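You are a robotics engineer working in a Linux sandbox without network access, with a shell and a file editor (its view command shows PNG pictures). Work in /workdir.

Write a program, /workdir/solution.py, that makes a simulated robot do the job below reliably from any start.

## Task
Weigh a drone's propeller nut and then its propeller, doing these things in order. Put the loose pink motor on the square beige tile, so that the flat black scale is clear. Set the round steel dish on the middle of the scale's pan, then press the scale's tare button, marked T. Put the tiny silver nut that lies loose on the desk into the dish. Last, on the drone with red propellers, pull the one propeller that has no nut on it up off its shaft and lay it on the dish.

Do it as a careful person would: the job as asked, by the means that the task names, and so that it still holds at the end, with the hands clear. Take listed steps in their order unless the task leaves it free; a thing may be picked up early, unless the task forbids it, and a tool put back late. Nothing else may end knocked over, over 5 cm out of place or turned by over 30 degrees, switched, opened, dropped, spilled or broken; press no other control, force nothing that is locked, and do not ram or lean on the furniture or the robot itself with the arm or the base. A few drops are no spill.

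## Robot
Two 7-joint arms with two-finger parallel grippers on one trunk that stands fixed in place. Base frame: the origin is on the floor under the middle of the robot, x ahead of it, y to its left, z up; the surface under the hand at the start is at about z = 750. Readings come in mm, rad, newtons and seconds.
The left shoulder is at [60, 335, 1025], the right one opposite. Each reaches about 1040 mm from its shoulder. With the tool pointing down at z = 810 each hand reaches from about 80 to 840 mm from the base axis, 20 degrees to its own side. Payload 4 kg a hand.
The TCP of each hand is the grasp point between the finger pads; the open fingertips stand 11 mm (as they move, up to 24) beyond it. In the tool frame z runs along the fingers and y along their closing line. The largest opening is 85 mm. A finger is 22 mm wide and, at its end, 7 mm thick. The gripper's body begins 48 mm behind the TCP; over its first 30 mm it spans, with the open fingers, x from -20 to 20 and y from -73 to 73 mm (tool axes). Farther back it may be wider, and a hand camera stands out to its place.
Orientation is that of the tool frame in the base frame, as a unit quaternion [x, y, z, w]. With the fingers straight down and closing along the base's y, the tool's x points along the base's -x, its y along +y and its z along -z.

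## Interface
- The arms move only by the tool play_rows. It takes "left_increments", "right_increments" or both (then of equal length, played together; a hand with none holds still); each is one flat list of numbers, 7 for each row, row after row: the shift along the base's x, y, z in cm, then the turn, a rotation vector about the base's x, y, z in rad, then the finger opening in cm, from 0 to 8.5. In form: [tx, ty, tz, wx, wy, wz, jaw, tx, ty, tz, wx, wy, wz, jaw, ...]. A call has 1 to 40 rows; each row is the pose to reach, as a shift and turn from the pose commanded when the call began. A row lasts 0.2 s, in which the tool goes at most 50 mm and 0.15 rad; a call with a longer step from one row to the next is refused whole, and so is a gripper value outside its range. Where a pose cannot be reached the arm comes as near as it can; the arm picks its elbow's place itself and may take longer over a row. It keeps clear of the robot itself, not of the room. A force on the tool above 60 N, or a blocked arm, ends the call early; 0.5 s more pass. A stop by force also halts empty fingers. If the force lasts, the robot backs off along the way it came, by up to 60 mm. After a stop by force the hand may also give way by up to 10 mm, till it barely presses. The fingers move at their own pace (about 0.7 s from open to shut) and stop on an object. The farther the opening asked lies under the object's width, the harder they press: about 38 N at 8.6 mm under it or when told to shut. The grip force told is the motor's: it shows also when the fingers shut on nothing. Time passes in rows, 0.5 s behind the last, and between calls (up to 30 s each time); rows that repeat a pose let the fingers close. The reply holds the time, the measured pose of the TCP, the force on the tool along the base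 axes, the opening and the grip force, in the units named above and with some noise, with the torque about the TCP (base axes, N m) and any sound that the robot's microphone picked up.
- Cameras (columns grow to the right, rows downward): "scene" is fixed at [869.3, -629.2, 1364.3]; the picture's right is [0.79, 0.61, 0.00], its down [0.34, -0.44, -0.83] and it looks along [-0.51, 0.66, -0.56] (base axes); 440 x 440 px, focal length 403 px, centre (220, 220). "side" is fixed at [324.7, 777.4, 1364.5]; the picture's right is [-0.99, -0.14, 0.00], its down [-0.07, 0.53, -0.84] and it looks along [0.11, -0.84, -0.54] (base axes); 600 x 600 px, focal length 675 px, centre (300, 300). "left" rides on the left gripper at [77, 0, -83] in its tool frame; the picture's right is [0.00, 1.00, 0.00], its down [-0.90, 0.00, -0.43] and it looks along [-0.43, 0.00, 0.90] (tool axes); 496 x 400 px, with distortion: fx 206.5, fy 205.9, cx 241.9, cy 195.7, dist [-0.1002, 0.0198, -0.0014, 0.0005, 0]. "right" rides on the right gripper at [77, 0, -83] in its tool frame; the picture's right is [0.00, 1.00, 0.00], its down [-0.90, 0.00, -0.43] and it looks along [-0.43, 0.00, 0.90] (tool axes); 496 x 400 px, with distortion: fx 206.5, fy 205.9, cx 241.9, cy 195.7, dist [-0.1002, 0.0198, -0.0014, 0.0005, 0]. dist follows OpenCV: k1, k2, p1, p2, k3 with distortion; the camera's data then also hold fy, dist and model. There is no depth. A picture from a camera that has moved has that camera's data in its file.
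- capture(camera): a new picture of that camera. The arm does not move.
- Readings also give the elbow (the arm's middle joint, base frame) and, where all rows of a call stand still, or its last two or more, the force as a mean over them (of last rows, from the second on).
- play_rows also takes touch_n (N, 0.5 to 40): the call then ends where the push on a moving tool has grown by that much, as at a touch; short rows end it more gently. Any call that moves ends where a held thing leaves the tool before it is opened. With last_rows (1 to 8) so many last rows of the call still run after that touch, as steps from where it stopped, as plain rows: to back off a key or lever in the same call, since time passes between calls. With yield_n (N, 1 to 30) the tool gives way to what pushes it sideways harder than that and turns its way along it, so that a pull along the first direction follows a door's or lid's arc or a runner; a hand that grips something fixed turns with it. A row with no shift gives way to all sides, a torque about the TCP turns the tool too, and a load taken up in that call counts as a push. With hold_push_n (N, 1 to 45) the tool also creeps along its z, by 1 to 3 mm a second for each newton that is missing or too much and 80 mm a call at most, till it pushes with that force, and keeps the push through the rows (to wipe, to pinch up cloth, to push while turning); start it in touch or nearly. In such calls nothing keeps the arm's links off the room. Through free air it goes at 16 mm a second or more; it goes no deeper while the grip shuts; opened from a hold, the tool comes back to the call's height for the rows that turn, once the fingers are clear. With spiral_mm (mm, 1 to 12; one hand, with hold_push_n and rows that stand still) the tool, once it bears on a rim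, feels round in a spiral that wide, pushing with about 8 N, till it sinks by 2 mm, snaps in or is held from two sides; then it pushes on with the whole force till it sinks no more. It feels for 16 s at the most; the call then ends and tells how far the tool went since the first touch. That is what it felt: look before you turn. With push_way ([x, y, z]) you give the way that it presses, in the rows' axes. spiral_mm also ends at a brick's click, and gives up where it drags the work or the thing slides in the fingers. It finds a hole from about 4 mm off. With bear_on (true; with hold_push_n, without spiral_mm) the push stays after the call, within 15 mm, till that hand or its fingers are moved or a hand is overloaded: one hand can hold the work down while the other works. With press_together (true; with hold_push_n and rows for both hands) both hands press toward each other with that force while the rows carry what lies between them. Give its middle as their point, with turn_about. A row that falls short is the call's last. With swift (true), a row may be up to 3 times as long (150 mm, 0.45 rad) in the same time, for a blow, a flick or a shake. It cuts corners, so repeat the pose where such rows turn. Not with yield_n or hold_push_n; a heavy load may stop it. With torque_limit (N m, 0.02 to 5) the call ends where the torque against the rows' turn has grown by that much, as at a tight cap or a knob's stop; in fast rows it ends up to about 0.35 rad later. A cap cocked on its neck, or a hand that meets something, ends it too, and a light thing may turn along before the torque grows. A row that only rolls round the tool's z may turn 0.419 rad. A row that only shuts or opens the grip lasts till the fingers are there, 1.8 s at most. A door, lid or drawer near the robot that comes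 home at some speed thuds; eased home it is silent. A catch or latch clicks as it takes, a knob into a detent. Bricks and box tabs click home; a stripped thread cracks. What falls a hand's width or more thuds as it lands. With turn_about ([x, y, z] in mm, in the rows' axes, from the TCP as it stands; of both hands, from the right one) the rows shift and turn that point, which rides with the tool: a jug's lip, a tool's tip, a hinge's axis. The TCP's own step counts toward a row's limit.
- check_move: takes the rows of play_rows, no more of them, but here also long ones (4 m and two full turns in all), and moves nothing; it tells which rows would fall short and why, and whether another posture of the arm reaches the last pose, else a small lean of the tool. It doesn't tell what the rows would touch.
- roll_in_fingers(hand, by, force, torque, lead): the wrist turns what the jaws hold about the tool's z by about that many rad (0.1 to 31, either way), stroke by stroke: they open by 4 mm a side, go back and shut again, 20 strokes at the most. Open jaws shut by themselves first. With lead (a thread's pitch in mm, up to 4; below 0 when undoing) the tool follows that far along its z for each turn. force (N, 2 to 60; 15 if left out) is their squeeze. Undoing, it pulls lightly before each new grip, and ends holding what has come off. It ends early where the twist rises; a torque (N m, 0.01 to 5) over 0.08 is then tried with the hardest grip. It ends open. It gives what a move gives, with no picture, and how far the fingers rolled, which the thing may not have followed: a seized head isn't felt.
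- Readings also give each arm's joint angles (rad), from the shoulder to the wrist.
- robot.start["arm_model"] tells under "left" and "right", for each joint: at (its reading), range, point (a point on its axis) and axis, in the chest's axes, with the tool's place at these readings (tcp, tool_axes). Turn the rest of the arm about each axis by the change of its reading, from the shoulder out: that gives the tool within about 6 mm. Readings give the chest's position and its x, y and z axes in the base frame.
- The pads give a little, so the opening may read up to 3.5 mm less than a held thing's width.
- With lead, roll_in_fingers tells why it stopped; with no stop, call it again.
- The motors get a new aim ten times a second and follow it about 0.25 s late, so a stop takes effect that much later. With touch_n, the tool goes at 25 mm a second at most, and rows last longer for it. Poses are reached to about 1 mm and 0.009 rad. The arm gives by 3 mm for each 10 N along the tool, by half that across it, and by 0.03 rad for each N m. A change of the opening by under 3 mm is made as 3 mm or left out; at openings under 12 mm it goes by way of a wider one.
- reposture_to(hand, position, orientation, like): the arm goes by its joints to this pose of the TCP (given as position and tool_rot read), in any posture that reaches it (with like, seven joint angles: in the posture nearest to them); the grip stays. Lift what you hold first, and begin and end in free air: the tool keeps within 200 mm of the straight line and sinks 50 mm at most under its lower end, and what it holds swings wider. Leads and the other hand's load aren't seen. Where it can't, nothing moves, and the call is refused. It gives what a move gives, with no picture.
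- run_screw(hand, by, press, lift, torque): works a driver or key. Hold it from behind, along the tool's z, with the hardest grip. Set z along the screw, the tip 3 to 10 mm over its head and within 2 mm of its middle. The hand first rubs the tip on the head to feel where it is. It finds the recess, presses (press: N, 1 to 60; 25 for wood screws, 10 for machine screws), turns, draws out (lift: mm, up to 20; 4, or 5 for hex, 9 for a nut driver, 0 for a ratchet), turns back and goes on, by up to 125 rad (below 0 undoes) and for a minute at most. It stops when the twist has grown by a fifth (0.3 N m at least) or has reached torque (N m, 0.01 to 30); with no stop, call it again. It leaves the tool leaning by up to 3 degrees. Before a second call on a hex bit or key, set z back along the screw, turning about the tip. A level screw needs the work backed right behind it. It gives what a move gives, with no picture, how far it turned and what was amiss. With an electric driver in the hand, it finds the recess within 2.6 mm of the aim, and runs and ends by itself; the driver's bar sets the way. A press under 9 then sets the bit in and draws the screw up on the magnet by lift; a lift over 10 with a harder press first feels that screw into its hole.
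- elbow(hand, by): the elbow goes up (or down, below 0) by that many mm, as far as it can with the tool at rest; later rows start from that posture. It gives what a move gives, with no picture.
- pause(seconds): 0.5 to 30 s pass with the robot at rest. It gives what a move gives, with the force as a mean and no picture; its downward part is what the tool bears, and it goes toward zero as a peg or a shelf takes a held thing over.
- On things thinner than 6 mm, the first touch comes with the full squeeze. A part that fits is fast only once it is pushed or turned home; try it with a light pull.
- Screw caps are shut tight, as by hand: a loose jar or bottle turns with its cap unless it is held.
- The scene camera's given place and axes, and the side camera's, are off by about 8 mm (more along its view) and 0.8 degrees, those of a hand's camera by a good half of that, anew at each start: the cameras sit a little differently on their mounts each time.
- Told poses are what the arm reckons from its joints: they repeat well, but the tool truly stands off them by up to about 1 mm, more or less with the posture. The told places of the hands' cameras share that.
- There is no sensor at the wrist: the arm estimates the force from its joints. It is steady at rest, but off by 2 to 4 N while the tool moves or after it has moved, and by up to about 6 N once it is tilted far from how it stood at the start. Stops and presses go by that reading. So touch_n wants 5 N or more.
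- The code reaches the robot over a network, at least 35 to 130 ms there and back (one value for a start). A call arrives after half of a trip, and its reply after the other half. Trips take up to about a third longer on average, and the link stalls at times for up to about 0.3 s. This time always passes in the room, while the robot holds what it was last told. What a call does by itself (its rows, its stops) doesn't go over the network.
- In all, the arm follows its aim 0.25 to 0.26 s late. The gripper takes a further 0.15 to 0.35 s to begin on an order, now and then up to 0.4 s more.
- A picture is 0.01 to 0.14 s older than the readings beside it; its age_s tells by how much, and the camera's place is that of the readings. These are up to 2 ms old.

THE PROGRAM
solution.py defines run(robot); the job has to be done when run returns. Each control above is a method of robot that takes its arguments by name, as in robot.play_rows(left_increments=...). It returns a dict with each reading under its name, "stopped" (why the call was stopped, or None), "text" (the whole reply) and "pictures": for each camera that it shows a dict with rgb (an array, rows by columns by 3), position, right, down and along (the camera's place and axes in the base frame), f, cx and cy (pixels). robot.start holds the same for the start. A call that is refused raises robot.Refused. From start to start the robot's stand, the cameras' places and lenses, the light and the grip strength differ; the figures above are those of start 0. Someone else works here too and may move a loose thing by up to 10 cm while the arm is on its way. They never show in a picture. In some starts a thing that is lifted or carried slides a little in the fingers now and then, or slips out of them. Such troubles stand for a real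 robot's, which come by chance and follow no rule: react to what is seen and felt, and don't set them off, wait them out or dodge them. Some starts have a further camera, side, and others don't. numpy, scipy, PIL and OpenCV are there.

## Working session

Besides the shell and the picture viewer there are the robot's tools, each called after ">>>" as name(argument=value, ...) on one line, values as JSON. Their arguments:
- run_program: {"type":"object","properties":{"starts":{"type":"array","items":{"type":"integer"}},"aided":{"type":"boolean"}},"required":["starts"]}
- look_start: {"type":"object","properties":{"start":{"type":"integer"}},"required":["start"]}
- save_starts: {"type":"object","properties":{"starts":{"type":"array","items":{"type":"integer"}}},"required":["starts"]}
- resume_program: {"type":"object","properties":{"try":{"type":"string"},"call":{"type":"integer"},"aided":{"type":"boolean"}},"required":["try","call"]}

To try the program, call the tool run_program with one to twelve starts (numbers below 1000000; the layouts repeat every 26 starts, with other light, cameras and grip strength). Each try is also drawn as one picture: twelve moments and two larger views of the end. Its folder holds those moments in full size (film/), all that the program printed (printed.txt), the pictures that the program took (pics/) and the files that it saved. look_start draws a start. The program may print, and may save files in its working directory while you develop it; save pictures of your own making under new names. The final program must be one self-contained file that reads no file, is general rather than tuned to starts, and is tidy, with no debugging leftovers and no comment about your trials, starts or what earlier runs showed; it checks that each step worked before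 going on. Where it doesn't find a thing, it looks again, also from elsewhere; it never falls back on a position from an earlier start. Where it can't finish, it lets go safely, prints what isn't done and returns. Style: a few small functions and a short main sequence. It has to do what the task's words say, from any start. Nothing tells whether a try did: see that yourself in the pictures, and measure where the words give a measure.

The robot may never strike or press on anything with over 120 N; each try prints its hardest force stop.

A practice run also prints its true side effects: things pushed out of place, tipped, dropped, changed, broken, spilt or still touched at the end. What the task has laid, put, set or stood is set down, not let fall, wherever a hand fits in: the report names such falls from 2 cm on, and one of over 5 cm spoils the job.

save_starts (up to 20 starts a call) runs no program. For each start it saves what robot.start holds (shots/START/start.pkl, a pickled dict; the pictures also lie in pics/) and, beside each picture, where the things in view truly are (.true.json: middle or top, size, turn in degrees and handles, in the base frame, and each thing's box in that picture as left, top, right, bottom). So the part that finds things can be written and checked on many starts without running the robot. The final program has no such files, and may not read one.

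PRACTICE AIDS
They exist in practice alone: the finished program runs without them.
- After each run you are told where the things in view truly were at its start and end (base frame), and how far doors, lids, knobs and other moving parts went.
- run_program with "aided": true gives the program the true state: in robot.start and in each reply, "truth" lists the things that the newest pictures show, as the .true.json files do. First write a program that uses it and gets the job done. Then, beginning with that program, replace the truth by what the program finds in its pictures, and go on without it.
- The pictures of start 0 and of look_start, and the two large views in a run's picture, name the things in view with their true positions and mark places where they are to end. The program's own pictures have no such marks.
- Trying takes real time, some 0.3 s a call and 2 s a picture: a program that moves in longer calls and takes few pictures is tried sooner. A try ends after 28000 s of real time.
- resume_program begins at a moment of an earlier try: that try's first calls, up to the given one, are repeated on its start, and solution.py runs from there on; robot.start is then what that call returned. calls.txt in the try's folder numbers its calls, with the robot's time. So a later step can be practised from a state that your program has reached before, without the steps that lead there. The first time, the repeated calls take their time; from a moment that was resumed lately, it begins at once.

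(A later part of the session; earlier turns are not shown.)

```bash
cd /workdir && cat main.py
```

```text
"""Weigh a drone's propeller nut and then its propeller.

Lengths are in mm and angles in degrees, in the base frame. Things are found
with the hand cameras, which are first calibrated against the desk.
"""
import itertools
from collections import namedtuple

import cv2
import numpy as np
from scipy import ndimage, signal
from scipy.optimize import least_squares
from scipy.spatial.transform import Rotation

UP = np.array([0.0, 0.0, 1.0])
DESK = 750.0
CLEAR = DESK + 90           # fingertips this high pass over the low things
HIGH = DESK + 200           # and this high over the tall ones
FINGERTIP = 24.0            # beyond the TCP, with the fingers nearly shut
REACH_YAW, REACH_PITCH = 160, 28    # hand attitude that reaches the back of the desk
FRONT, BACK = 230, 550      # where the desk begins, and its back part with the tall things
SURE, FAINT = 0.68, 0.42    # likenesses of a thing in a picture
TRIES = 6

# Marks on the scale as (middle, size), from the middle of its pan.
DISPLAY = (-104, 0), (24, 60)
BUTTON = (-104, -55), (10, 10)
LOGO = (72, 0), (8, 42)
DISH_RADIUS, DISH_RIM, DISH_FLOOR, DISH_SLOPE = 41.5, 24, 7, 22

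# Fingertip places and attitudes from which the left hand surveys the desk.
SURVEY = [((470, 150, 990), (0, 15, 0)), ((430, 260, 960), (40, 0, -20)),
          ((560, 150, 1040), (80, 20, 20)), ((400, 200, 950), (120, 0, -15)),
          ((650, 60, 970), (160, 28, 0)), ((370, 170, 960), (160, 10, 0))]

Thing = namedtuple("Thing", "pos angle score fallen", defaults=[False])
Kind = namedtuple("Kind", "name likeness radius heights res look decoys fallen", defaults=[(), None])
Grasp = namedtuple("Grasp", "offset tool way opening squeeze widths rise carry")


class Unfinished(Exception):
    """A step of the job cannot be completed."""


# ---------------------------------------------------------------- geometry

def turned(angle, x, y=0.0):
    """The level vector (x, y), turned about the vertical."""
    return Rotation.from_euler("z", angle, degrees=True).apply([x, y, 0.0])


def apart(a, b):
    return float(np.linalg.norm((a - b)[:2]))


def attitude(yaw, pitch=0.0, roll=0.0):
    """Tool axes; at zero the fingers point down and the camera is on the robot's side."""
    turn = Rotation.from_euler("ZYX", [yaw, pitch, roll], degrees=True)
    return turn.as_matrix() @ np.diag([-1.0, 1.0, -1.0])


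def meet(eye_a, ray_a, eye_b, ray_b):
    """Where rays a come nearest to rays b, and by how much they miss."""
    base, normal = eye_b - eye_a, np.cross(ray_a, ray_b)
    size = np.linalg.norm(normal, axis=-1) + 1e-9
    depth = (np.cross(base, ray_b) * normal).sum(-1) / size ** 2
    return eye_a + ray_a * depth[..., None], abs(normal @ base) / size


# ---------------------------------------------------------------- cameras

class View:
    """A hand camera's picture with the place it was taken from."""

    def __init__(self, picture, hand):
        self.rgb = np.ascontiguousarray(picture["rgb"], np.uint8)
        self.lens = np.array([[picture["f"], 0, picture["cx"]],
                              [0, picture.get("fy", picture["f"]), picture["cy"]], [0, 0, 1]])
        self.dist = np.array(picture.get("dist", np.zeros(5)), float)
        self.tips, self.tool, self.width = hand.tips, hand.tool, hand.width
        self.told_eye = hand.tips + hand.tool @ hand.mount
        self.told_axes = np.column_stack([picture[k] for k in ("right", "down", "along")])
        self.correct(hand.trim)
        colours = self.rgb.reshape(-1, 3).astype(np.float32)
        greys = colours[(np.ptp(colours, axis=1) < 0.22 * colours.max(1)) & (colours.min(1) > 40)]
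        cast = greys.mean(0) if len(greys) else np.ones(3, np.float32)
        self.balanced = self.rgb * (cast.mean() / cast)

    def correct(self, trim):
        """Shift and turn the camera on its mount."""
        self.eye = self.told_eye + self.told_axes @ trim[:3]
        self.axes = self.told_axes @ Rotation.from_rotvec(trim[3:], degrees=True).as_matrix()

    def colours(self, points):
        """The colours seen at a grid of points; NaN outside the picture and behind the hand."""
        rays = (points - self.eye).astype(np.float32)
        x, y, z = np.moveaxis(rays @ self.axes, -1, 0)
        x, y = x / np.maximum(z, 1), y / np.maximum(z, 1)
        k1, k2, p1, p2, k3 = self.dist
        r = x * x + y * y
        gain = 1 + r * (k1 + r * (k2 + r * k3))
        col = (x * gain + 2 * p1 * x * y + p2 * (r + 2 * x * x)) * self.lens[0, 0] + self.lens[0, 2]
        row = (y * gain + 2 * p2 * x * y + p1 * (r + 2 * y * y)) * self.lens[1, 1] + self.lens[1, 2]
        eye, rays = (self.eye - self.tips) @ self.tool, rays @ self.tool
        at_hand = eye + rays * (14 - eye[0]) / np.minimum(rays[..., :1], -1e-3)
        behind_finger = (at_hand[..., 2] < 0) & (abs(at_hand[..., 1]) > 0.3 * self.width)
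        row[behind_finger | (at_hand[..., 2] < -58)] = -9
        return cv2.remap(self.balanced, col.astype(np.float32), row.astype(np.float32),
                         cv2.INTER_LINEAR, borderValue=(np.nan,) * 3)


def matched_rays(views):
    """For each pair of views, the camera-frame rays to the desk features they share."""
    features = []
    for view in views:
        grey = cv2.cvtColor(view.rgb, cv2.COLOR_RGB2GRAY)
        keys, looks = cv2.SIFT_create(1500, contrastThreshold=0.02).detectAndCompute(grey, None)
        pixels = np.array([key.pt for key in keys]) - 0.25
        flat = cv2.undistortPoints(pixels[:, None], view.lens, view.dist)[:, 0]
        rays = np.c_[flat, np.ones(len(flat))]
        features.append((rays / np.linalg.norm(rays, axis=1, keepdims=True), looks))
    for i, j in itertools.combinations(range(len(views)), 2):
        pairs = cv2.BFMatcher().knnMatch(features[i][1], features[j][1], k=2)
        good = [best for best, second in pairs if best.distance < 0.8 * second.distance]
        a = features[i][0][[m.queryIdx for m in good]]
        b = features[j][0][[m.trainIdx for m in good]]
        points, miss = meet(views[i].eye, a @ views[i].axes.T, views[j].eye, b @ views[j].axes.T)
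        keep = (miss < 20) & (abs(points[:, 2] - DESK) < 90)
        yield views[i], a[keep], views[j], b[keep]


def calibrate(views):
    """The correction of the camera's mount that makes the views agree."""
    matches = list(matched_rays(views))
    spread = np.r_[4, 4, 4, 0.6, 0.6, 0.6, np.tile([0.25] * 3 + [0.07] * 3, len(views))]

    def misfit(trims, tolerance):
        for view, jitter in zip(views, trims[6:].reshape(-1, 6)):
            view.correct(trims[:6] + jitter)
        errors = []
        for one, a, other, b in matches:
            a, b, base = a @ one.axes.T, b @ other.axes.T, other.eye - one.eye
            lever = np.linalg.norm(np.c_[np.cross(a, base), np.cross(b, base)], axis=1)
            errors.append(np.cross(a, b) @ base / lever / tolerance)
        errors = np.concatenate(errors)
        return np.r_[np.sign(errors) * np.sqrt(np.log1p(errors ** 2)), trims / spread]

    trims = np.zeros(len(spread))
    for tolerance in (0.01, 0.002):
        trims = least_squares(misfit, trims, x_scale=spread, args=(tolerance,), max_nfev=30).x
    for view in views:
        view.correct(trims[:6])
    return trims[:6]


# ---------------------------------------------------------------- recognising things

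class Plan:
    """A level plane as seen from straight above, merged from one or more views."""

    def __init__(self, views, centre, reach, res):
        self.res = res
        self.points = centre + self.grid(reach)
        seen = np.ma.masked_invalid([view.colours(self.points) for view in views])
        rgb = np.ma.median(seen, axis=0).filled(80).astype(np.float32)
        self.bright, self.tint = rgb.mean(2), np.ptp(rgb, axis=2)
        self.red = (rgb[..., 0] - rgb[..., 1]) / (rgb.max(2) + 20)

    def grid(self, reach):
        steps = np.arange(-int(reach / self.res), int(reach / self.res) + 1) * self.res
        return np.dstack(np.meshgrid(steps, steps, [0], indexing="ij"))

    def ring(self, image, inner, outer, waves=0):
        """The mean over a ring round each place, or its part that recurs so often in a turn."""
        spokes = self.grid(outer + self.res) @ [1, 1j, 0]
        weight = np.clip(np.minimum(abs(spokes) - inner, outer - abs(spokes)) / self.res + 0.5, 0, 1)
        kernel = weight * np.exp(-1j * waves * np.angle(spokes)) if waves else weight
        return signal.fftconvolve(image, kernel[::-1, ::-1] / weight.sum(), "same")

    def edges(self, image):
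        """The squared slope as a complex number, which is alike for both senses of an edge."""
        dx, dy = np.gradient(cv2.GaussianBlur(image, None, 0.7 / self.res), self.res)
        return (dx + 1j * dy) ** 2

    def roundness(self, edges, radius):
        """How much of a circle round each place is an edge."""
        return self.ring(edges / (abs(edges) + 10), radius - 1, radius + 1, waves=2).real

    def mark(self, image, angle, middle, size, contrast=1.0):
        """The mean over a rectangle set off from each place, less a share of its border's."""
        shift = np.rint(turned(angle, *middle) / self.res).astype(int)
        offsets = self.grid(max(size) / 2 + 12) + shift * self.res
        offsets = offsets @ np.c_[turned(angle, 1), turned(angle, 0, 1)] - middle
        beyond = (abs(offsets) - np.divide(size, 2)).max(2)
        inside = ramp(beyond, self.res, -self.res)
        border = ramp(beyond - 6, self.res, -self.res) - inside
        mean = cv2.filter2D(image, -1, inside / inside.sum() - contrast * border / border.sum())
        return np.roll(np.maximum(mean, 0), -shift[:2], (0, 1))

    def best_turn(self, likeness, step):
        """For each place the highest likeness over all angles, and that angle."""
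        best, angles = np.zeros((2, *self.bright.shape))
        for angle in np.arange(-180, 180, step):
            score = likeness(angle)
            angles[score > best] = angle
            best = np.maximum(best, score)
        return best, angles


def ramp(value, none, full):
    return np.clip((value - none) / (full - none), 0, 1)


def like_scale(plan):
    """A display, a button and a logo at their distances from the pan."""
    def likeness(angle):
        marks = [plan.mark(plan.bright, angle, *part) / 85 for part in (DISPLAY, BUTTON, LOGO)]
        return np.prod(marks, axis=0) ** (2 / 3)

    return plan.best_turn(likeness, plan.res)


def like_tile(plan):
    """A pale patch 100 mm wide."""
    pale = ramp(plan.bright - plan.tint, 120, 160)
    return plan.ring(pale, 40, 54) - 2 * plan.ring(pale, 68, 80), 0


def like_dish(plan):
    """A circular rim round bright metal."""
    metal = ramp(plan.ring(plan.bright - plan.tint, 0, 38), 50, 90)
    return plan.roundness(plan.edges(plan.bright), DISH_RADIUS) * metal, 0


def like_motor(plan):
    """A pink disc with six slots and no propeller blades on it."""
    pink = ramp(plan.ring(plan.red, 6, 18), -0.04, 0.025) * ramp(plan.ring(plan.bright, 0, 14), 50, 80)
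    bare = ramp(abs(plan.ring(plan.red, 8, 25, waves=3)), 0.06, 0.025)
    disc = plan.roundness(plan.edges(plan.bright) + plan.edges(600 * plan.red), 14.4)
    variance = plan.ring(plan.bright ** 2, 7, 11) - plan.ring(plan.bright, 7, 11) ** 2
    slots = ramp(abs(plan.ring(plan.bright, 7, 11, waves=6)) / (np.sqrt(abs(variance)) + 5), 0.2, 0.4)
    return (0.75 * disc + 0.35 * slots) * pink * bare, 0


def like_fallen_motor(plan):
    """A pink bar with a bright shaft on one side, a red mount and a dark foot on the other."""
    red = ramp(ndimage.grey_closing(plan.red, round(14 / plan.res)), 0.04, 0.12)
    pink, metal = red * ramp(plan.bright, 80, 120), ramp(plan.bright - plan.tint, 90, 170)
    dark = ramp(plan.bright + plan.tint, 200, 120)

    def likeness(angle):
        bell = plan.mark(pink, angle, (0, 0), (13, 28), contrast=0.8)
        shaft = plan.mark(metal, angle, (16, 0), (10, 3), contrast=0.2)
        mount = ramp(plan.mark(plan.red, angle, (-9, 0), (4, 16), contrast=0), 0.1, 0.35)
        foot = plan.mark(dark, angle, (-16, 0), (6, 13), contrast=0)
        return 2.5 * bell ** 2 * np.sqrt(shaft) * mount * foot

    return plan.best_turn(likeness, 5)


def like_nut(plan):
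    """A small colourless ring round a bore or, however it lies, a speck on a wide plain ground."""
    edges = plan.edges(plan.bright)
    detail = np.sqrt(abs(edges))
    alone = ramp(plan.ring(detail, 0, 6) / (plan.ring(detail, 8.5, 13) + 0.5), 1, 3.5)
    ring = 0.65 * plan.roundness(edges, 5.8) + 0.35 * plan.roundness(edges, 2)
    bore = ramp(plan.ring(plan.bright, 3, 5) - ndimage.minimum_filter(plan.bright, 5), -15, 10)
    speck = ramp(plan.ring(detail ** 2, 2, 6) / (plan.ring(detail ** 2, 9, 22) + 2), 10, 26)
    likeness = np.maximum(ring * bore * alone, speck * (0.6 + 0.3 * ring))
    return likeness * ramp(plan.ring(plan.tint, 0, 20), 40, 20), 0


def like_propeller(plan):
    """Three reddish blades round a hub that is red up to its bore, so has no nut on it."""
    blades = plan.ring(np.clip(plan.red, -0.1, 0.4), 16, 55, waves=3)
    once, twice, thrice = (abs(plan.ring(plan.red, 7, 14, waves)) for waves in (1, 2, 3))
    threefold = ramp(abs(blades), 0, 0.025) * ramp(thrice / (once + twice + 0.01), 0.2, 0.9)
    hub = plan.ring(plan.red, 3, 6.5)
    bore = ramp(hub - plan.ring(plan.red, 0, 2), -0.25, 0.15)
    return hub / 0.6 * bore * threefold, -np.angle(blades, deg=True) / 3


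SCALE = Kind("scale", like_scale, radius=145, heights=[18], res=1.5, look=(250, 0.35))
TILE = Kind("tile", like_tile, radius=85, heights=[6], res=1.0, look=(320, 0.35))
FALLEN = Kind("motor", like_fallen_motor, radius=30, heights=[22], res=0.8, look=(220, 0))
MOTOR = Kind("motor", like_motor, radius=25, heights=[21, 27, 39], res=0.5, look=(220, 0), fallen=FALLEN)
DISH = Kind("dish", like_dish, radius=50, heights=[24, 42], res=0.5, look=(220, 0))
NUT = Kind("nut", like_nut, radius=25, heights=[4, 22, 29], res=0.5, look=(190, 0))
PROPELLER = Kind("propeller", like_propeller, radius=65, heights=[8, 26, 40], res=0.5, look=(180, 0))


def likely_places(kind, views, centre, reach):
    """Where a thing may be within reach of centre, the best place first."""
    fallen = likely_places(kind.fallen, views, centre, reach) if kind.fallen else []
    things = [thing._replace(fallen=True) for thing in fallen]
    for height in kind.heights:
        middle = np.r_[centre[:2], DESK + height]
        plan = Plan(views, middle, reach + kind.radius, kind.res * (1 if reach < 200 else 2))
        score, angle = np.broadcast_arrays(*kind.likeness(plan))
        peaks = (score == ndimage.maximum_filter(score, 15)) & (score > 0.2)
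        peaks &= (abs(plan.points - middle).max(2) <= reach) & (plan.points[..., 0] > FRONT)
        for decoy in kind.decoys:
            peaks &= np.linalg.norm((plan.points - decoy)[..., :2], axis=2) > 16
        things += map(Thing, plan.points[peaks], angle[peaks], score[peaks])
    things = sorted(things, key=lambda thing: apart(thing.pos, centre) / 1000 - thing.score)[:20]
    return [a for i, a in enumerate(things) if all(apart(a.pos, b.pos) > 30 for b in things[:i])]


def lettering(scale):
    """The places of the signs on the scale, some of which look like a nut."""
    return [scale.pos + turned(scale.angle, x, y + share * width)
            for (x, y), (_, width) in (DISPLAY, BUTTON, LOGO) for share in (-0.3, 0, 0.3)]


def reads_zero(view, scale):
    """Whether the display's text has shrunk to the width of "0 g"."""
    (x, _), across = DISPLAY[0], np.arange(-26, 27)
    points = [[scale.pos + turned(scale.angle, x + up, y) for y in across] for up in range(-7, 8)]
    bright = view.colours(np.array(points)).mean(2)
    ink = across[bright.min(0) < 0.7 * np.percentile(bright, 80)]
    return len(ink) > 10 and abs(ink).max() < 17


# ---------------------------------------------------------------- the hands

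class Hand:
    """One arm, moved by the place of its fingertips."""

    def __init__(self, robot, name):
        self.robot, self.name = robot, name
        self.side = 1 if name == "left" else -1
        self.read(robot.start)
        self.jaw, self.trim, self.views = 85.0, np.zeros(6), []
        self.mount = (robot.start["pictures"][name]["position"] - self.tips) @ self.tool

    def read(self, reply):
        self.tool = Rotation.from_quat(reply[self.name + "_tool_rot"]).as_matrix()
        self.tips = np.array(reply[self.name + "_position"]) + FINGERTIP * self.tool[:, 2]
        self.width = reply[self.name + "_grip_width"]

    def move(self, tips, tool=None, step=40.0, rest=0, **options):
        """Go in a straight line, step mm a row; True unless the move was stopped."""
        tool = self.tool if tool is None else tool
        shift = tips - self.tips - FINGERTIP * (tool - self.tool)[:, 2]
        turn = Rotation.from_matrix(tool @ self.tool.T).as_rotvec()
        count = max(np.linalg.norm(shift) / step, np.linalg.norm(turn) / 0.13)
        count = min(int(count) + 1, 40 - rest)
        shares = np.minimum(np.arange(1, count + rest + 1) / count, 1)
        options[self.name + "_increments"] = [
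            float(v) for share in shares for v in (*shift * share / 10, *turn * share, self.jaw / 10)]
        reply = self.robot.play_rows(**options)
        self.read(reply)
        return not reply["stopped"]

    def touch(self, tips, tool=None, force=7.0):
        """Creep toward a place; True if something was met on the way."""
        return not self.move(tips, tool, step=1.5, touch_n=force)

    def grip(self, jaw):
        self.jaw = jaw
        self.move(self.tips, rest=2)

    def travel(self, tips, tool):
        """Go up, across and down, by feel when low; True if nothing was in the way."""
        level = max(self.tips[2], tips[2], HIGH if apart(tips, self.tips) > 130 else CLEAR)
        if level > self.tips[2] + 3:
            self.move(np.r_[self.tips[:2], level])
        guard = {"touch_n": 12} if level < HIGH else {}
        free = self.move(np.r_[tips[:2], level], tool, rest=1, **guard)
        if free and level > tips[2] + 3:
            free = self.move(tips, tool, rest=1, touch_n=12)
        return free

    def park(self):
        self.travel(np.array([400, 400 * self.side, DESK + 250]), attitude(120 * self.side))

    def look(self):
        self.view = View(self.robot.capture(camera=self.name)["pictures"][self.name], self)
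        return self.view

    def look_down(self, spot, height, aslant):
        """A picture from above a spot, or aslant from the robot's side."""
        far = spot[0] > BACK
        tool = attitude(REACH_YAW * self.side, REACH_PITCH if far else 5 + 40 * aslant)
        tips = spot + height * np.array([-aslant, 0, 1]) - tool @ self.mount
        self.jaw = 85.0
        self.travel(np.r_[tips[:2], HIGH] if far else tips, tool)
        return self.look()

    def survey(self):
        """Picture the desk from several sides and calibrate the camera on those views."""
        self.move(np.r_[self.tips[:2], max(self.tips[2], HIGH)])
        self.jaw, self.views = 85.0, []
        for (x, y, z), (yaw, pitch, roll) in SURVEY:
            tool = attitude(yaw * self.side, pitch, roll * self.side)
            self.move(np.array([x, y * self.side, z]), tool, rest=1)
            self.views.append(self.look())
        self.trim = calibrate(self.views)


# ---------------------------------------------------------------- finding things

def leads(hand, kind, last):
    """Places worth a close look: the last one or the survey's best, then more from new surveys."""
    def surveyed(count):
        area = (np.array([400, 100 * hand.side, DESK]), 420) if last is None else (last, 260)
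        return [thing.pos for thing in likely_places(kind, hand.views, *area)[:count]]

    yield from surveyed(1) if last is None else [last]
    for count in 2, 4:
        hand.survey()
        yield from surveyed(count)


def locate(hand, kind, last=None):
    """Find a thing and measure it from close by. Where it is expected, a faint likeness will do."""
    def convincing(thing):
        return thing.score > (FAINT if last is not None and apart(thing.pos, last) < 12 else SURE)

    for place in leads(hand, kind, last):
        for _ in range(3):
            view = hand.look_down(place, *kind.look)
            thing = next(filter(convincing, likely_places(kind, [view], place, 110)), None)
            if thing is None:
                break
            if apart(thing.pos, place) < 8:
                return thing
            place = thing.pos
    raise Unfinished(f"the {kind.name} was not found")


# ---------------------------------------------------------------- moving things

def grasp_motor(motor, misses):
    """Round the bell, leaning so that the back of the desk can be reached."""
    return Grasp(-12 * UP, attitude(REACH_YAW, REACH_PITCH), UP,
                 opening=48, squeeze=20, widths=(24, 33), rise=9, carry=44)


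def grasp_fallen_motor(motor):
    """Across the bell with the camera over the shaft; at the back, leaning to the arm's own side."""
    lean = attitude(130, 20 * ramp(motor.pos[0] - BACK, 0, 70)) @ attitude(130).T
    return Grasp(turned(motor.angle, 2) - 10 * UP, lean @ attitude(motor.angle + 180), UP,
                 opening=37, squeeze=20, widths=(24, 33), rise=0, carry=44)


def grasp_dish(dish, misses):
    """By its sloping wall, on another side after each miss."""
    yaw = (170, 110, 230)[misses % 3]
    tool = attitude(yaw, 0, DISH_SLOPE)
    return Grasp(turned(yaw - 90, DISH_RADIUS - 6.5) - 12 * UP, tool, -tool[:, 2],
                 opening=28, squeeze=0, widths=(3, 11), rise=3, carry=55)


def grasp_nut(nut, misses):
    """From straight above, turned further after each miss."""
    return Grasp(0 * UP, attitude(-90 - 45 * (misses % 4)), UP,
                 opening=24, squeeze=4.5, widths=(6.2, 13), rise=1.5, carry=50)


def grasp_propeller(propeller, misses):
    """By its hub, with the fingers on either side of one blade, another after each miss."""
    yaw = propeller.angle % 60 - 120 - 60 * (misses % 3)
    blade = yaw if round((yaw - propeller.angle) / 60) % 2 == 0 else yaw + 180
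    return Grasp(turned(blade, 9.5) - 8 * UP, attitude(yaw), UP,
                 opening=22, squeeze=9, widths=(11.5, 17), rise=2, carry=66)


def pick(hand, kind, thing, grasp, recheck):
    """Feel down to what the thing rests on, grip it and lift it; True if it is held."""
    tips = thing.pos + grasp.offset
    hand.jaw = grasp.opening
    above = tips + grasp.way * (DESK + grasp.carry + 10 - tips[2]) / grasp.way[2]
    if not hand.travel(above, grasp.tool):
        return False
    if recheck and not any(t.score > FAINT for t in likely_places(kind, [hand.look()], thing.pos, 5)):
        return False
    hand.touch(tips - grasp.way * (tips[2] - DESK + 8), grasp.tool)
    hand.move(hand.tips + grasp.rise * grasp.way, grasp.tool)
    hand.grip(grasp.squeeze)
    if not holds(hand, grasp):
        return False
    hand.move(np.r_[hand.tips[:2], DESK + grasp.carry], grasp.tool, step=5)
    return holds(hand, grasp)


def holds(hand, grasp):
    return grasp.widths[0] < hand.width < grasp.widths[1]


def set_down(hand, grasp):
    """Lower what is held until it sinks no further, and let go."""
    height = np.inf
    while holds(hand, grasp) and hand.tips[2] < height - 3:
        height = hand.tips[2]
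        hand.touch(np.r_[hand.tips[:2], DESK - 5], grasp.tool)
    hand.grip(grasp.opening)
    hand.move(hand.tips + 60 * grasp.way, step=15)


def stand_up(hand, motor):
    """Put the fallen motor on its foot, on the scale, where there is room to tip it; gives its place."""
    pan, grasp = locate(hand, SCALE).pos, grasp_fallen_motor(motor)
    try:
        if not pick(hand, FALLEN, motor, grasp, recheck=False):
            return motor.pos
        for yaw, pitch in (REACH_YAW, 0), (60, 0), (60, 70):
            hand.move(pan + 30 * UP, attitude(yaw, pitch), step=25)
        return pan + 21 * UP
    finally:
        set_down(hand, grasp._replace(tool=hand.tool))


def transfer(hand, kind, choose_grasp, onto, tolerance, goal=None):
    """Put a thing on the middle of another, until it is seen there; gives its place."""
    last, misses = None, 0
    for tries_left in range(TRIES, -1, -1):
        goal = locate(hand, onto, goal).pos
        thing = locate(hand, kind, last)
        if apart(thing.pos, goal) < tolerance and not thing.fallen:
            return thing.pos
        if not tries_left:
            raise Unfinished(f"the {kind.name} could not be put on the {onto.name}")
        if thing.fallen:
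            last = stand_up(hand, thing)
            continue
        misses = misses + 1 if last is not None and apart(thing.pos, last) < 4 else 0
        grasp = choose_grasp(thing, misses)
        try:
            if pick(hand, kind, thing, grasp, recheck=not misses):
                above = np.r_[(goal + grasp.offset)[:2], DESK + grasp.carry]
                hand.move(above, grasp.tool, step=25, rest=1)
            last = np.r_[(hand.tips - grasp.offset)[:2], DESK + kind.heights[-1]]
        finally:
            set_down(hand, grasp)


def tare(hand, pan):
    """Press the button marked T, until the display shows zero."""
    scale = locate(hand, SCALE, pan)
    for attempt in range(TRIES):
        button, tool = scale.pos + turned(scale.angle, *BUTTON[0]), attitude(REACH_YAW)
        hand.jaw = 0.0
        if hand.travel(button + 15 * UP, tool):
            hand.touch(button - 8 * UP, tool, force=9 + attempt)
            hand.move(button + 15 * UP, tool)
        scale = locate(hand, SCALE, scale.pos)
        if reads_zero(hand.view, scale):
            return scale
    raise Unfinished("the scale does not show zero")


def run(robot):
    left, right = Hand(robot, "left"), Hand(robot, "right")
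    to_do = ["motor on the tile", "dish on the scale", "tare", "nut in the dish", "propeller on the dish"]
    try:
        right.park()
        left.survey()
        transfer(left, MOTOR, grasp_motor, TILE, 20)
        to_do.pop(0)
        dish = transfer(left, DISH, grasp_dish, SCALE, 8)
        to_do.pop(0)
        scale = tare(left, dish)
        to_do.pop(0)
        left.park()
        right.survey()
        transfer(right, NUT._replace(decoys=lettering(scale)), grasp_nut, DISH, 30, dish)
        to_do.pop(0)
        transfer(right, PROPELLER, grasp_propeller, DISH, 15, dish)
    except (Unfinished, robot.Refused) as reason:
        print(f"Not done: {', '.join(to_do)} ({reason}).")
    left.park()
    right.park()
```

```bash
cd /workdir && cat dbg.py && cat summ.py && python summ.py runs/021_* ; cat runs/021_start28/out.txt | head -150
```

```text
# ---- development logging
import pickle as _pk
_LOG=[]; _OUT=open('out.txt','w'); _LAST={}
np.set_printoptions(precision=1,suppress=True,linewidth=200)
def _p(*a): print(*a,file=_OUT,flush=True)
_NAMES={'spare 2306 motor':'motor','parts dish':'dish','propeller nut':'nut','red nose starboard propeller':'prop','kitchen scale pan':'pan','ceramic charging tile':'tile','red drone nose starboard motor':'shaft'}
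def _truth(r):
    for t in r.get('truth',[]):
        n=_NAMES.get(t['name']);c=t.get('centre',t.get('top'))
        if not n or (n=='nut' and c[2]>790 and c[1]<-190): continue
        s=(c,t.get('yaw'),t.get('tilt'))
        if _LAST.get(n)!=s: _LAST[n]=s;_p('      TRUE',n,*s)
class _Spy:
    def __init__(s,r): s.r=r;s.start=r.start;s.Refused=r.Refused;s.n=0;_truth(r.start)
    def __getattr__(s,name):
        def f(**k):
            r=getattr(s.r,name)(**k);s.n+=1;s.last=r
            if name=='play_rows':
                h='left' if 'left_increments' in k else 'right'
                _p(' ',s.n,h[0],r['time_s'],r[h+'_position'],'d',np.array(k[h+'_increments'][-7:-4])*10,'w',r[h+'_grip_width'],r[h+'_finger_force'],'Fz',r[h+'_wrist_force'][2],*[l[:130] if 'reach' in l else l[:75] for l in r['text'].split('\n') if not l.startswith(('left_','right_','chest','time_s','left joints','right joints'))])
            _truth(r)
            return r
        return f
_look=Hand.look
def _look2(s,tag=''):
    v=_look(s);r=s.robot.last
    _LOG.append(dict(pic=r['pictures'][s.name],tips=s.tips,tool=s.tool,mount=s.mount,trim=s.trim,name=s.name,width=s.width,truth=r.get('truth'),tag=tag));_p('  look',len(_LOG)-1,v.eye)
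    return v
Hand.look=_look2
_lp=likely_places
def likely_places(kind,views,centre,reach):
    r=_lp(kind,views,centre,reach)
    if kind is FALLEN: return r
    if len(views)==1: _LOG[-1]['tag']=kind.name
    _p('  SEE',kind.name,len(views),' | '.join(f'{t.score:.2f} {t.pos} {t.angle:.0f} {"F"*t.fallen}' for t in r[:4]));return r
_rz=reads_zero
def reads_zero(*a):
    r=_rz(*a);_p('  ZERO',r);return r
_DROP=False
_done=[];_mv=Hand.move
def _move(s,tips,tool=None,step=40.,rest=0,**k):
    if _DROP and step==25 and _done.count(s.jaw)<_DROP.get(s.jaw,0) and rest==1:
        _done.append(s.jaw);rng=np.random.default_rng(int(abs(s.trim[0])*1e4)+int(s.jaw)+len(_done))
        d=(tips-s.tips);n=int(np.linalg.norm(d)/step)+1;m=int(rng.integers(max(n-10,0) if s.jaw==20 else 0,max(n-1,1)));j=s.jaw
        rows=[v for i in range(1,min(m+4,n)+1) for v in (*(d*i/n/10),0,0,0,(j if i<=m else s.width+12)/10)]
        _p('  DROPTEST',m,n)
        s.read(s.robot.play_rows(**{s.name+'_increments':[float(v) for v in rows]}));s.grip(j);return False
    return _mv(s,tips,tool,step,rest,**k)
Hand.move=_move
_run=run
def run(robot):
    try: _run(_Spy(robot))
    finally: _pk.dump(_LOG,open('log.pkl','wb'))
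import sys,re
for d in sys.argv[1:]:
    print('==',d);o=[];fin={}
    L=open(d+'/out.txt').read().split('\n');pw=None
    for l in L:
        if 'SEE' in l:
            m=re.match(r'\s+SEE (\w+) (\d) ?([\d.]+)?',l);o.append(f"{m[1][:4]}{'*' if m[2]!='1' else ''}:{(m[3] or '-').lstrip('0')}")
        elif 'ZERO' in l or 'DROP' in l:o.append(l.strip())
        elif 'TRUE' in l: fin[l.split()[1]]=l.split(None,2)[2]
        elif ' w ' in l:
            m=re.search(r' w ([\d.]+) ([\d.]+)',l);w,f=float(m[1]),float(m[2])
            if 'd [0. 0. 0.]' in l and pw and w<pw-3: o.append(f'GRIP({w},{f:.0f}N)')
            if 'left the tool' in l:o.append('LOST#'+l.split()[0])
            for h in re.findall(r'heard: (\w+)',l):o.append('<'+h+'>')
            pw=w
    print(' '.join(o))
    if fin: print('   ',{k:v for k,v in fin.items() if k in('prop','motor','nut','dish')})
== runs/021_start23
tile*:.69 tile:.89 moto*:1.00 moto:1.04 moto:1.00 GRIP(28.9,34N) DROPTEST 5 15 GRIP(20.4,0N) tile:.86 moto:.92 moto:1.04 moto:.98 GRIP(28.9,35N) DROPTEST 1 9 GRIP(20.4,0N) tile:.90 moto:.53 moto*:.53 moto:.45 moto:.38 moto*:.48 moto:.69 scal*:.96 scal:1.35 GRIP(28.5,34N) tile:.90 moto:1.06 moto:1.06 moto:.94 GRIP(28.5,34N) tile:.90 moto:.60 scal*:.96 scal:1.31 dish*:.97 dish:.98
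    {'motor': '[792.0, -10.0, 762.0] -98.0 0', 'dish': '[430.0, 240.0, 762.0] -90.0 0', 'nut': '[460.0, -100.0, 754.0] -90.0 0', 'prop': '[408.0, -250.0, 786.0] -90.0 0'}
== runs/021_start27
tile*:.87 tile:.86 moto*:.98 moto:1.03 moto:- tile:.86 moto:1.05 moto:1.01 moto:.87 GRIP(28.8,29N) DROPTEST 11 18 GRIP(20.5,0N) tile:.85 moto:.40 moto*:.43 moto:.58 moto:.36 moto*:.45 moto:.62 moto:.43 moto:.37 moto:.32
    {'motor': '[692.0, -14.0, 770.0] -117.0 96', 'dish': '[430.0, 240.0, 762.0] -90.0 0', 'nut': '[460.0, -100.0, 754.0] -90.0 0', 'prop': '[408.0, -250.0, 786.0] -90.0 0'}
== runs/021_start28
tile*:.87 tile:.84 moto*:.98 moto:1.04 moto:- tile:.87 moto:.94 moto:1.00 moto:1.00 GRIP(20.4,0N) tile:.87 moto:.96 GRIP(20.4,0N) tile:.87 moto:1.01 GRIP(20.4,0N) tile:.87 moto:1.01 GRIP(20.1,0N) tile:.84 moto:1.00 GRIP(20.1,0N) tile:.87 moto:.99
    {'motor': '[301.0, 121.0, 774.0] -97.0 0', 'dish': '[380.0, 290.0, 762.0] -90.0 0', 'nut': '[410.0, -50.0, 754.0] -90.0 0'}
== runs/021_start29
tile*:.79 tile:.89 moto*:1.07 moto:1.05 moto:.88 GRIP(28.7,30N) DROPTEST 9 15 GRIP(20.5,0N) tile:.90 moto:.89 moto:1.09 moto:1.01 GRIP(28.4,27N) LOST#45 tile:.90 moto:1.07 GRIP(28.4,26N) LOST#58 tile:.90 moto:.98 moto:.98 GRIP(28.4,29N) DROPTEST 2 6 GRIP(20.1,0N) tile:.80 moto:.96 moto:1.09 moto:.98 GRIP(28.7,30N) tile:.89 moto:.86 scal*:1.03 scal:1.50 dish*:.97 dish:.99
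    {'motor': '[741.0, -12.0, 762.0] -88.0 0', 'dish': '[380.0, 240.0, 762.0] -90.0 0', 'nut': '[410.0, -100.0, 754.0] -90.0 0'}
      TRUE motor [390.0, 100.0, 774.0] -90.0 0
      TRUE tile [750.0, 40.0, 756.0] -90.0 None
      TRUE dish [380.0, 290.0, 762.0] -90.0 0
      TRUE pan [398.0, 100.0, 768.0] -90.0 None
      TRUE nut [410.0, -50.0, 754.0] -90.0 0
      TRUE shaft [365.0, -191.0, 776.0] None None
  1 r 4.2 [400.1, -399.8, 1056.7] d [ -92.7 -170.8    0. ] w 85.3 0.0 Fz -0.1
  2 r 6.2 [400.1, -400.0, 1023.5] d [ -0.1  -0.2 -32.7] w 85.3 0.0 Fz 1.1
  3 l 7.0 [504.0, 203.3, 987.5] d [0. 0. 0.] w 85.3 0.0 Fz 0.3
  4 l 8.3 [476.1, 150.2, 1013.0] d [-27.8 -53.3  25.7] w 85.3 0.1 Fz 1.4
  look 0 [ 421.9  149.4 1114.5]
  6 l 10.5 [424.8, 266.6, 982.8] d [-51.4 116.1 -30.4] w 85.3 0.1 Fz -0.4
  look 1 [ 346.   237.8 1061.6]
  8 l 13.2 [569.5, 155.5, 1060.8] d [ 144.6 -110.4   78.4] w 85.3 0.2 Fz 1.2
  look 2 [ 590.5  104.4 1161.8]
  10 l 16.0 [394.2, 197.1, 973.7] d [-174.9   41.4  -87.6] w 85.3 0.1 Fz 0.8
  look 3 [ 414.9  117.9 1054.6]
  12 l 18.2 [640.1, 64.1, 991.2] d [ 245.2 -133.2   17.5] w 85.3 0.0 Fz -0.8
  look 4 [ 668.6   53.9 1102.3]
  14 l 20.6 [365.3, 171.7, 983.7] d [-274.   107.3   -7.6] w 85.3 0.0 Fz -0.1
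  look 5 [ 424.4  150.8 1080.2]
  SEE tile 6 0.87 [750.  38. 756.] 0  | 0.34 [308. 206. 756.] 0  | 0.35 [396. 312. 756.] 0  | 0.24 [306. 170. 756.] 0 
  16 l 24.2 [610.0, 47.5, 980.8] d [ 244.3 -123.8   -2.4] w 85.3 0.1 Fz -0.3
  17 l 25.4 [609.7, 47.8, 971.5] d [-0.4  0.4 -9.6] w 85.3 0.1 Fz 1.8
  look 6 [ 635.    41.5 1078.4]
  SEE tile 1 0.84 [750.  39. 756.] 0 
  SEE motor 6 0.98 [397.  99. 789.] 0  | 0.44 [506. 335. 777.] 0  | 0.33 [244. 134. 771.] 0  | 0.32 [545.  25. 771.] 0 
  19 l 34.7 [329.4, 123.1, 974.3] d [-279.7   75.1    2.8] w 85.3 0.1 Fz 0.6
  20 l 37.7 [330.2, 122.8, 918.9] d [  0.6  -0.2 -55.8] w 85.3 0.1 Fz 1.6
  look 7 [ 393.2  103.3 1007. ]
  SEE motor 1 1.04 [398.  99. 789.] 0  | 0.21 [347.5 148.5 777. ] 0 
  22 l 43.2 [387.3, 102.6, 916.2] d [ 57.2 -19.9  -2.7] w 48.3 0.0 Fz -0.7
  23 l 47.6 [387.8, 103.6, 824.6] d [  0.1   0.3 -91. ] w 48.3 0.1 Fz 0.2
      TRUE motor [301.0, 121.0, 774.0] -97.0 0
  look 8 [413.   96.8 931.5]
  SEE motor 1 
  25 l 49.1 [387.9, 103.5, 824.8] d [0. 0. 0.] w 48.3 0.0 Fz 0.3
  26 l 50.6 [387.4, 102.7, 885.5] d [ 0.  0. 60.] w 48.3 0.1 Fz -1.5
  27 l 51.9 [387.7, 103.2, 970.6] d [ 0.   0.  85.7] w 85.3 0.2 Fz -0.5
  28 l 54.0 [609.6, 48.9, 970.7] d [221.9 -54.3   0.6] w 85.3 0.1 Fz -0.7
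  look 9 [ 635.4   42.9 1077.5]
  SEE tile 1 0.87 [750.  39. 756.] 0 
  30 l 56.5 [331.3, 123.8, 974.2] d [-278.1   74.9    3.2] w 85.3 0.1 Fz -0.2
  31 l 59.5 [331.8, 123.8, 918.5] d [  0.2   0.  -55.7] w 85.3 0.1 Fz 0.2
  look 10 [ 394.9  104.  1006.4]
  SEE motor 1 0.94 [309.7 119.9 772. ] 155 F | 0.21 [345.5 148.9 771. ] 0 
  33 l 66.1 [242.7, 144.5, 918.5] d [-89.1  20.   -0. ] w 85.3 0.1 Fz 0.3
  34 l 67.5 [242.0, 143.7, 901.7] d [  0.   -0.7 -17. ] w 85.3 0.0 Fz 0.3
  look 11 [304.3 123.6 990.1]
  SEE motor 1 1.00 [309.7 119.4 789. ] 0  | 0.23 [241.7 158.9 777. ] 0  | 0.22 [268.7 187.9 777. ] 0  | 0.23 [247.2  36.9 789. ] 0 
  36 l 73.1 [299.9, 122.5, 898.6] d [ 57.1 -20.5  -2.7] w 48.3 0.1 Fz -0.8
  37 l 74.4 [299.9, 122.6, 895.9] d [ -0.8   0.7 -73.4] w 48.3 0.1 Fz 1.5 left hand out of reach, approached as far as the arm can: row 1 (row 1: joint 4 at its end (1 is at the shoulder); short by 34.0 m
  look 12 [ 326.3  116.1 1002.5]
  SEE motor 1 1.00 [308.2 119.4 777. ] 0 
  39 l 76.5 [300.4, 121.3, 886.9] d [  -0.8    0.6 -132.7] w 48.3 0.0 Fz 0.1 left hand out of reach, approached as far as the arm can: row 4 (row 4: joint 4 at its end (1 is at the shoulder); short by 4.0 mm
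  40 l 77.2 [300.2, 121.3, 896.1] d [-0.1 -0.   9. ] w 48.3 0.1 Fz -1.0
  41 l 79.0 [300.1, 121.4, 896.0] d [0. 0. 0.] w 20.4 0.2 Fz -1.1
  42 l 80.5 [300.2, 121.4, 896.0] d [0. 0. 0.] w 48.3 0.0 Fz -1.2
  43 l 82.1 [300.0, 121.5, 956.0] d [ 0.  0. 60.] w 48.3 0.0 Fz -1.1
  44 l 83.3 [299.9, 121.5, 970.8] d [ 0.   0.  15.3] w 85.3 0.1 Fz -1.5
  45 l 85.7 [610.0, 48.9, 971.1] d [309.7 -72.6   0.4] w 85.3 0.0 Fz -1.1
  look 13 [ 635.7   42.4 1077.9]
  SEE tile 1 0.87 [750.  39. 756.] 0 
  47 l 88.6 [243.7, 141.9, 974.6] d [-366.3   92.8    2.8] w 85.3 0.0 Fz 0.5
  48 l 91.5 [243.2, 141.9, 919.0] d [ -0.   -0.2 -56.1] w 85.3 0.1 Fz 1.6
  look 14 [ 307.1  122.3 1006.4]
  SEE motor 1 0.96 [310.1 119.7 777. ] 0  | 0.27 [268.1  84.2 771. ] 0 
  50 l 97.1 [299.5, 123.5, 915.7] d [ 56.3 -18.3  -2.7] w 48.3 0.1 Fz -1.7
  51 l 99.0 [301.1, 121.5, 887.1] d [  0.    0.1 -90.5] w 48.3 0.0 Fz 0.5 left hand out of reach, approached as far as the arm can: row 2 (row 2: joint 4 at its end (1 is at the shoulder); short by 31.0 m
  52 l 100.4 [301.2, 120.4, 880.9] d [  -1.6    2.1 -123.9] w 48.3 0.1 Fz 0.3 left hand out of reach, approached as far as the arm can: row 3 (row 3: joint 4 at its end (1 is at the shoulder); short by 4.0 mm
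  53 l 101.1 [301.5, 120.8, 890.1] d [-0.   0.1  9. ] w 48.3 0.0 Fz -1.2
  54 l 102.7 [301.5, 120.8, 890.1] d [0. 0. 0.] w 20.4 0.2 Fz -1.2
  55 l 104.4 [301.5, 120.8, 890.1] d [0. 0. 0.] w 48.3 0.1 Fz -1.2
  56 l 106.0 [301.2, 120.8, 950.6] d [ 0.  0. 60.] w 48.3 0.0 Fz -2.0
  57 l 107.2 [301.6, 120.7, 971.2] d [ 0.   0.  20.6] w 85.3 0.1 Fz -0.6
  58 l 109.6 [609.7, 48.3, 970.3] d [308.  -71.8  -0. ] w 85.3 0.0 Fz 0.0
  look 15 [ 635.9   41.9 1077. ]
  SEE tile 1 0.87 [750.  39. 756.] 0 
  60 l 112.5 [245.0, 141.9, 974.6] d [-364.6   92.7    3.6] w 85.3 0.0 Fz 1.3
  61 l 115.5 [245.1, 140.5, 918.2] d [  0.1  -0.9 -56.1] w 85.3 0.0 Fz 2.1
  look 16 [ 308.4  120.9 1006. ]
  SEE motor 1 1.01 [310.1 119.5 777. ] 0  | 0.29 [239.1 160.  777. ] 0  | 0.21 [267.6 103.  771. ] 0 
  63 l 121.1 [299.8, 123.0, 916.0] d [ 54.4 -17.1  -2.7] w 48.3 0.0 Fz 0.5
  64 l 123.0 [300.6, 122.3, 886.7] d [ -0.3   0.4 -90.8] w 48.3 0.1 Fz 1.0 left hand out of reach, approached as far as the arm can: row 2 (row 2: joint 4 at its end (1 is at the shoulder); short by 32.0 m
  65 l 124.2 [301.5, 120.6, 881.6] d [  -1.1    1.1 -123.5] w 48.3 0.1 Fz -0.2 left hand out of reach, approached as far as the arm can: row 3 (row 3: joint 4 at its end (1 is at the shoulder); short by 4.0 mm
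  66 l 124.9 [301.1, 121.0, 890.7] d [-0.2  0.3  8.8] w 48.3 0.0 Fz -1.3
  67 l 126.7 [301.2, 121.1, 890.7] d [0. 0. 0.] w 20.4 0.0 Fz -1.4
  68 l 128.6 [301.2, 121.1, 890.7] d [0. 0. 0.] w 48.3 0.0 Fz -1.3
  69 l 130.2 [301.4, 121.4, 949.9] d [ 0.  0. 60.] w 47.9 0.1 Fz -0.8
  70 l 131.4 [300.9, 121.3, 971.8] d [ 0.   0.  21.3] w 85.3 0.0 Fz -1.2
  71 l 133.8 [609.7, 48.3, 970.9] d [308.7 -72.4  -0.6] w 85.3 0.1 Fz -1.5
  look 17 [ 635.7   42.2 1077.6]
  SEE tile 1 0.87 [750.  40. 756.] 0 
  73 l 136.8 [244.9, 141.6, 974.0] d [-364.9   92.9    3. ] w 85.3 0.0 Fz 0.6
  74 l 139.8 [245.1, 141.6, 918.8] d [ -0.1  -0.4 -55.5] w 85.3 0.1 Fz 1.3
  look 18 [ 308.6  121.9 1006.5]
  SEE motor 1 1.01 [309.8 119.7 789. ] 0  | 0.32 [236.3 160.2 771. ] 0  | 0.25 [268.3  88.2 771. ] 0 
  76 l 145.4 [298.5, 123.6, 915.7] d [ 54.1 -18.   -2.7] w 47.9 0.0 Fz -0.2
  77 l 147.4 [299.5, 121.5, 887.3] d [  0.7  -0.  -90.5] w 47.9 0.0 Fz 0.4 left hand out of reach, approached as far as the arm can: row 2 (row 2: joint 4 at its end (1 is at the shoulder); short by 31.0 m
  78 l 148.5 [300.9, 120.5, 881.6] d [  -0.3    2.1 -124.1] w 47.9 0.1 Fz -0.4 left hand out of reach, approached as far as the arm can: row 3 (row 3: joint 4 at its end (1 is at the shoulder); short by 4.0 mm
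  79 l 149.3 [300.6, 121.4, 890.8] d [-0.1  0.4  8.9] w 47.9 0.1 Fz -1.7
  80 l 151.0 [300.6, 121.3, 890.7] d [0. 0. 0.] w 20.1 0.0 Fz -1.0
  81 l 152.8 [300.7, 121.3, 890.7] d [0. 0. 0.] w 47.9 0.0 Fz -1.0
  82 l 154.3 [300.6, 121.4, 950.5] d [ 0.  0. 60.] w 47.9 0.0 Fz -1.5
  83 l 155.6 [300.7, 121.2, 971.1] d [ 0.   0.  20.6] w 85.3 0.0 Fz -1.8
  84 l 157.9 [610.3, 50.2, 971.2] d [308.9 -71.3   0.1] w 85.3 0.1 Fz -1.1
  look 19 [ 636.1   43.9 1078. ]
  SEE tile 1 0.84 [749.  39. 756.] 0 
  86 l 161.0 [243.6, 141.1, 974.0] d [-366.    91.1    2.7] w 85.3 0.1 Fz 0.6
  87 l 164.0 [244.2, 140.8, 918.8] d [  0.7   0.2 -55.5] w 85.3 0.1 Fz 1.6
  look 20 [ 307.4  120.5 1006.5]
  SEE motor 1 1.00 [309.7 118.8 777. ] 0  | 0.25 [267.2  83.8 771. ] 0  | 0.23 [230.2 156.3 789. ] 0  | 0.21 [271.7 184.8 789. ] 0 
  89 l 169.5 [299.5, 122.8, 915.8] d [ 54.9 -18.1  -2.7] w 47.9 0.1 Fz -0.7
  90 l 171.4 [300.0, 121.5, 887.0] d [ -0.4  -0.1 -90.6] w 47.9 0.1 Fz 0.2 left hand out of reach, approached as far as the arm can: row 2 (row 2: joint 4 at its end (1 is at the shoulder); short by 32.0 m
  91 l 172.6 [301.0, 120.4, 881.9] d [  -0.9    1.2 -123.8] w 47.9 0.1 Fz 0.0 left hand out of reach, approached as far as the arm can: row 3 (row 3: joint 4 at its end (1 is at the shoulder); short by 4.0 mm
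  92 l 173.3 [301.0, 120.4, 890.9] d [-0.1  0.2  8.9] w 47.9 0.1 Fz -0.9
  93 l 174.8 [301.1, 120.4, 890.9] d [0. 0. 0.] w 20.1 0.1 Fz -0.9
  94 l 176.4 [301.1, 120.4, 890.9] d [0. 0. 0.] w 47.9 0.0 Fz -0.9
  95 l 177.9 [300.9, 120.5, 950.9] d [ 0.  0. 60.] w 47.9 0.0 Fz -1.8
  96 l 179.2 [300.7, 120.5, 970.8] d [ 0.   0.  20.3] w 85.3 0.0 Fz -0.9
  97 l 181.5 [609.0, 48.7, 971.0] d [307.9 -71.6   0.4] w 85.3 0.1 Fz -0.8
  look 21 [ 635.1   41.9 1077.7]
  SEE tile 1 0.87 [750.  39. 756.] 0 
  99 l 184.4 [244.6, 140.8, 974.8] d [-364.3   91.8    2.9] w 85.3 0.0 Fz -0.1
  100 l 187.4 [243.9, 140.2, 918.2] d [  0.1  -0.3 -56.3] w 85.3 0.1 Fz 0.8
  look 22 [ 307.5  120.1 1005.7]
  SEE motor 1 0.99 [309.6 119.6 777. ] 0  | 0.24 [267.6  82.1 771. ] 0  | 0.26 [237.1 158.6 777. ] 0  | 0.21 [271.1 166.6 789. ] 0 
  102 l 191.0 [244.7, 140.9, 1023.5] d [  0.    0.  105.7] w 85.3 0.0 Fz -1.0
  103 l 193.6 [400.0, 399.9, 1024.1] d [155.3 259.1   0.5] w 85.3 0.1 Fz -0.4
  104 r 194.6 [400.0, -400.2, 1024.7] d [-0.1 -0.   0.5] w 85.3 0.0 Fz -0.9
```

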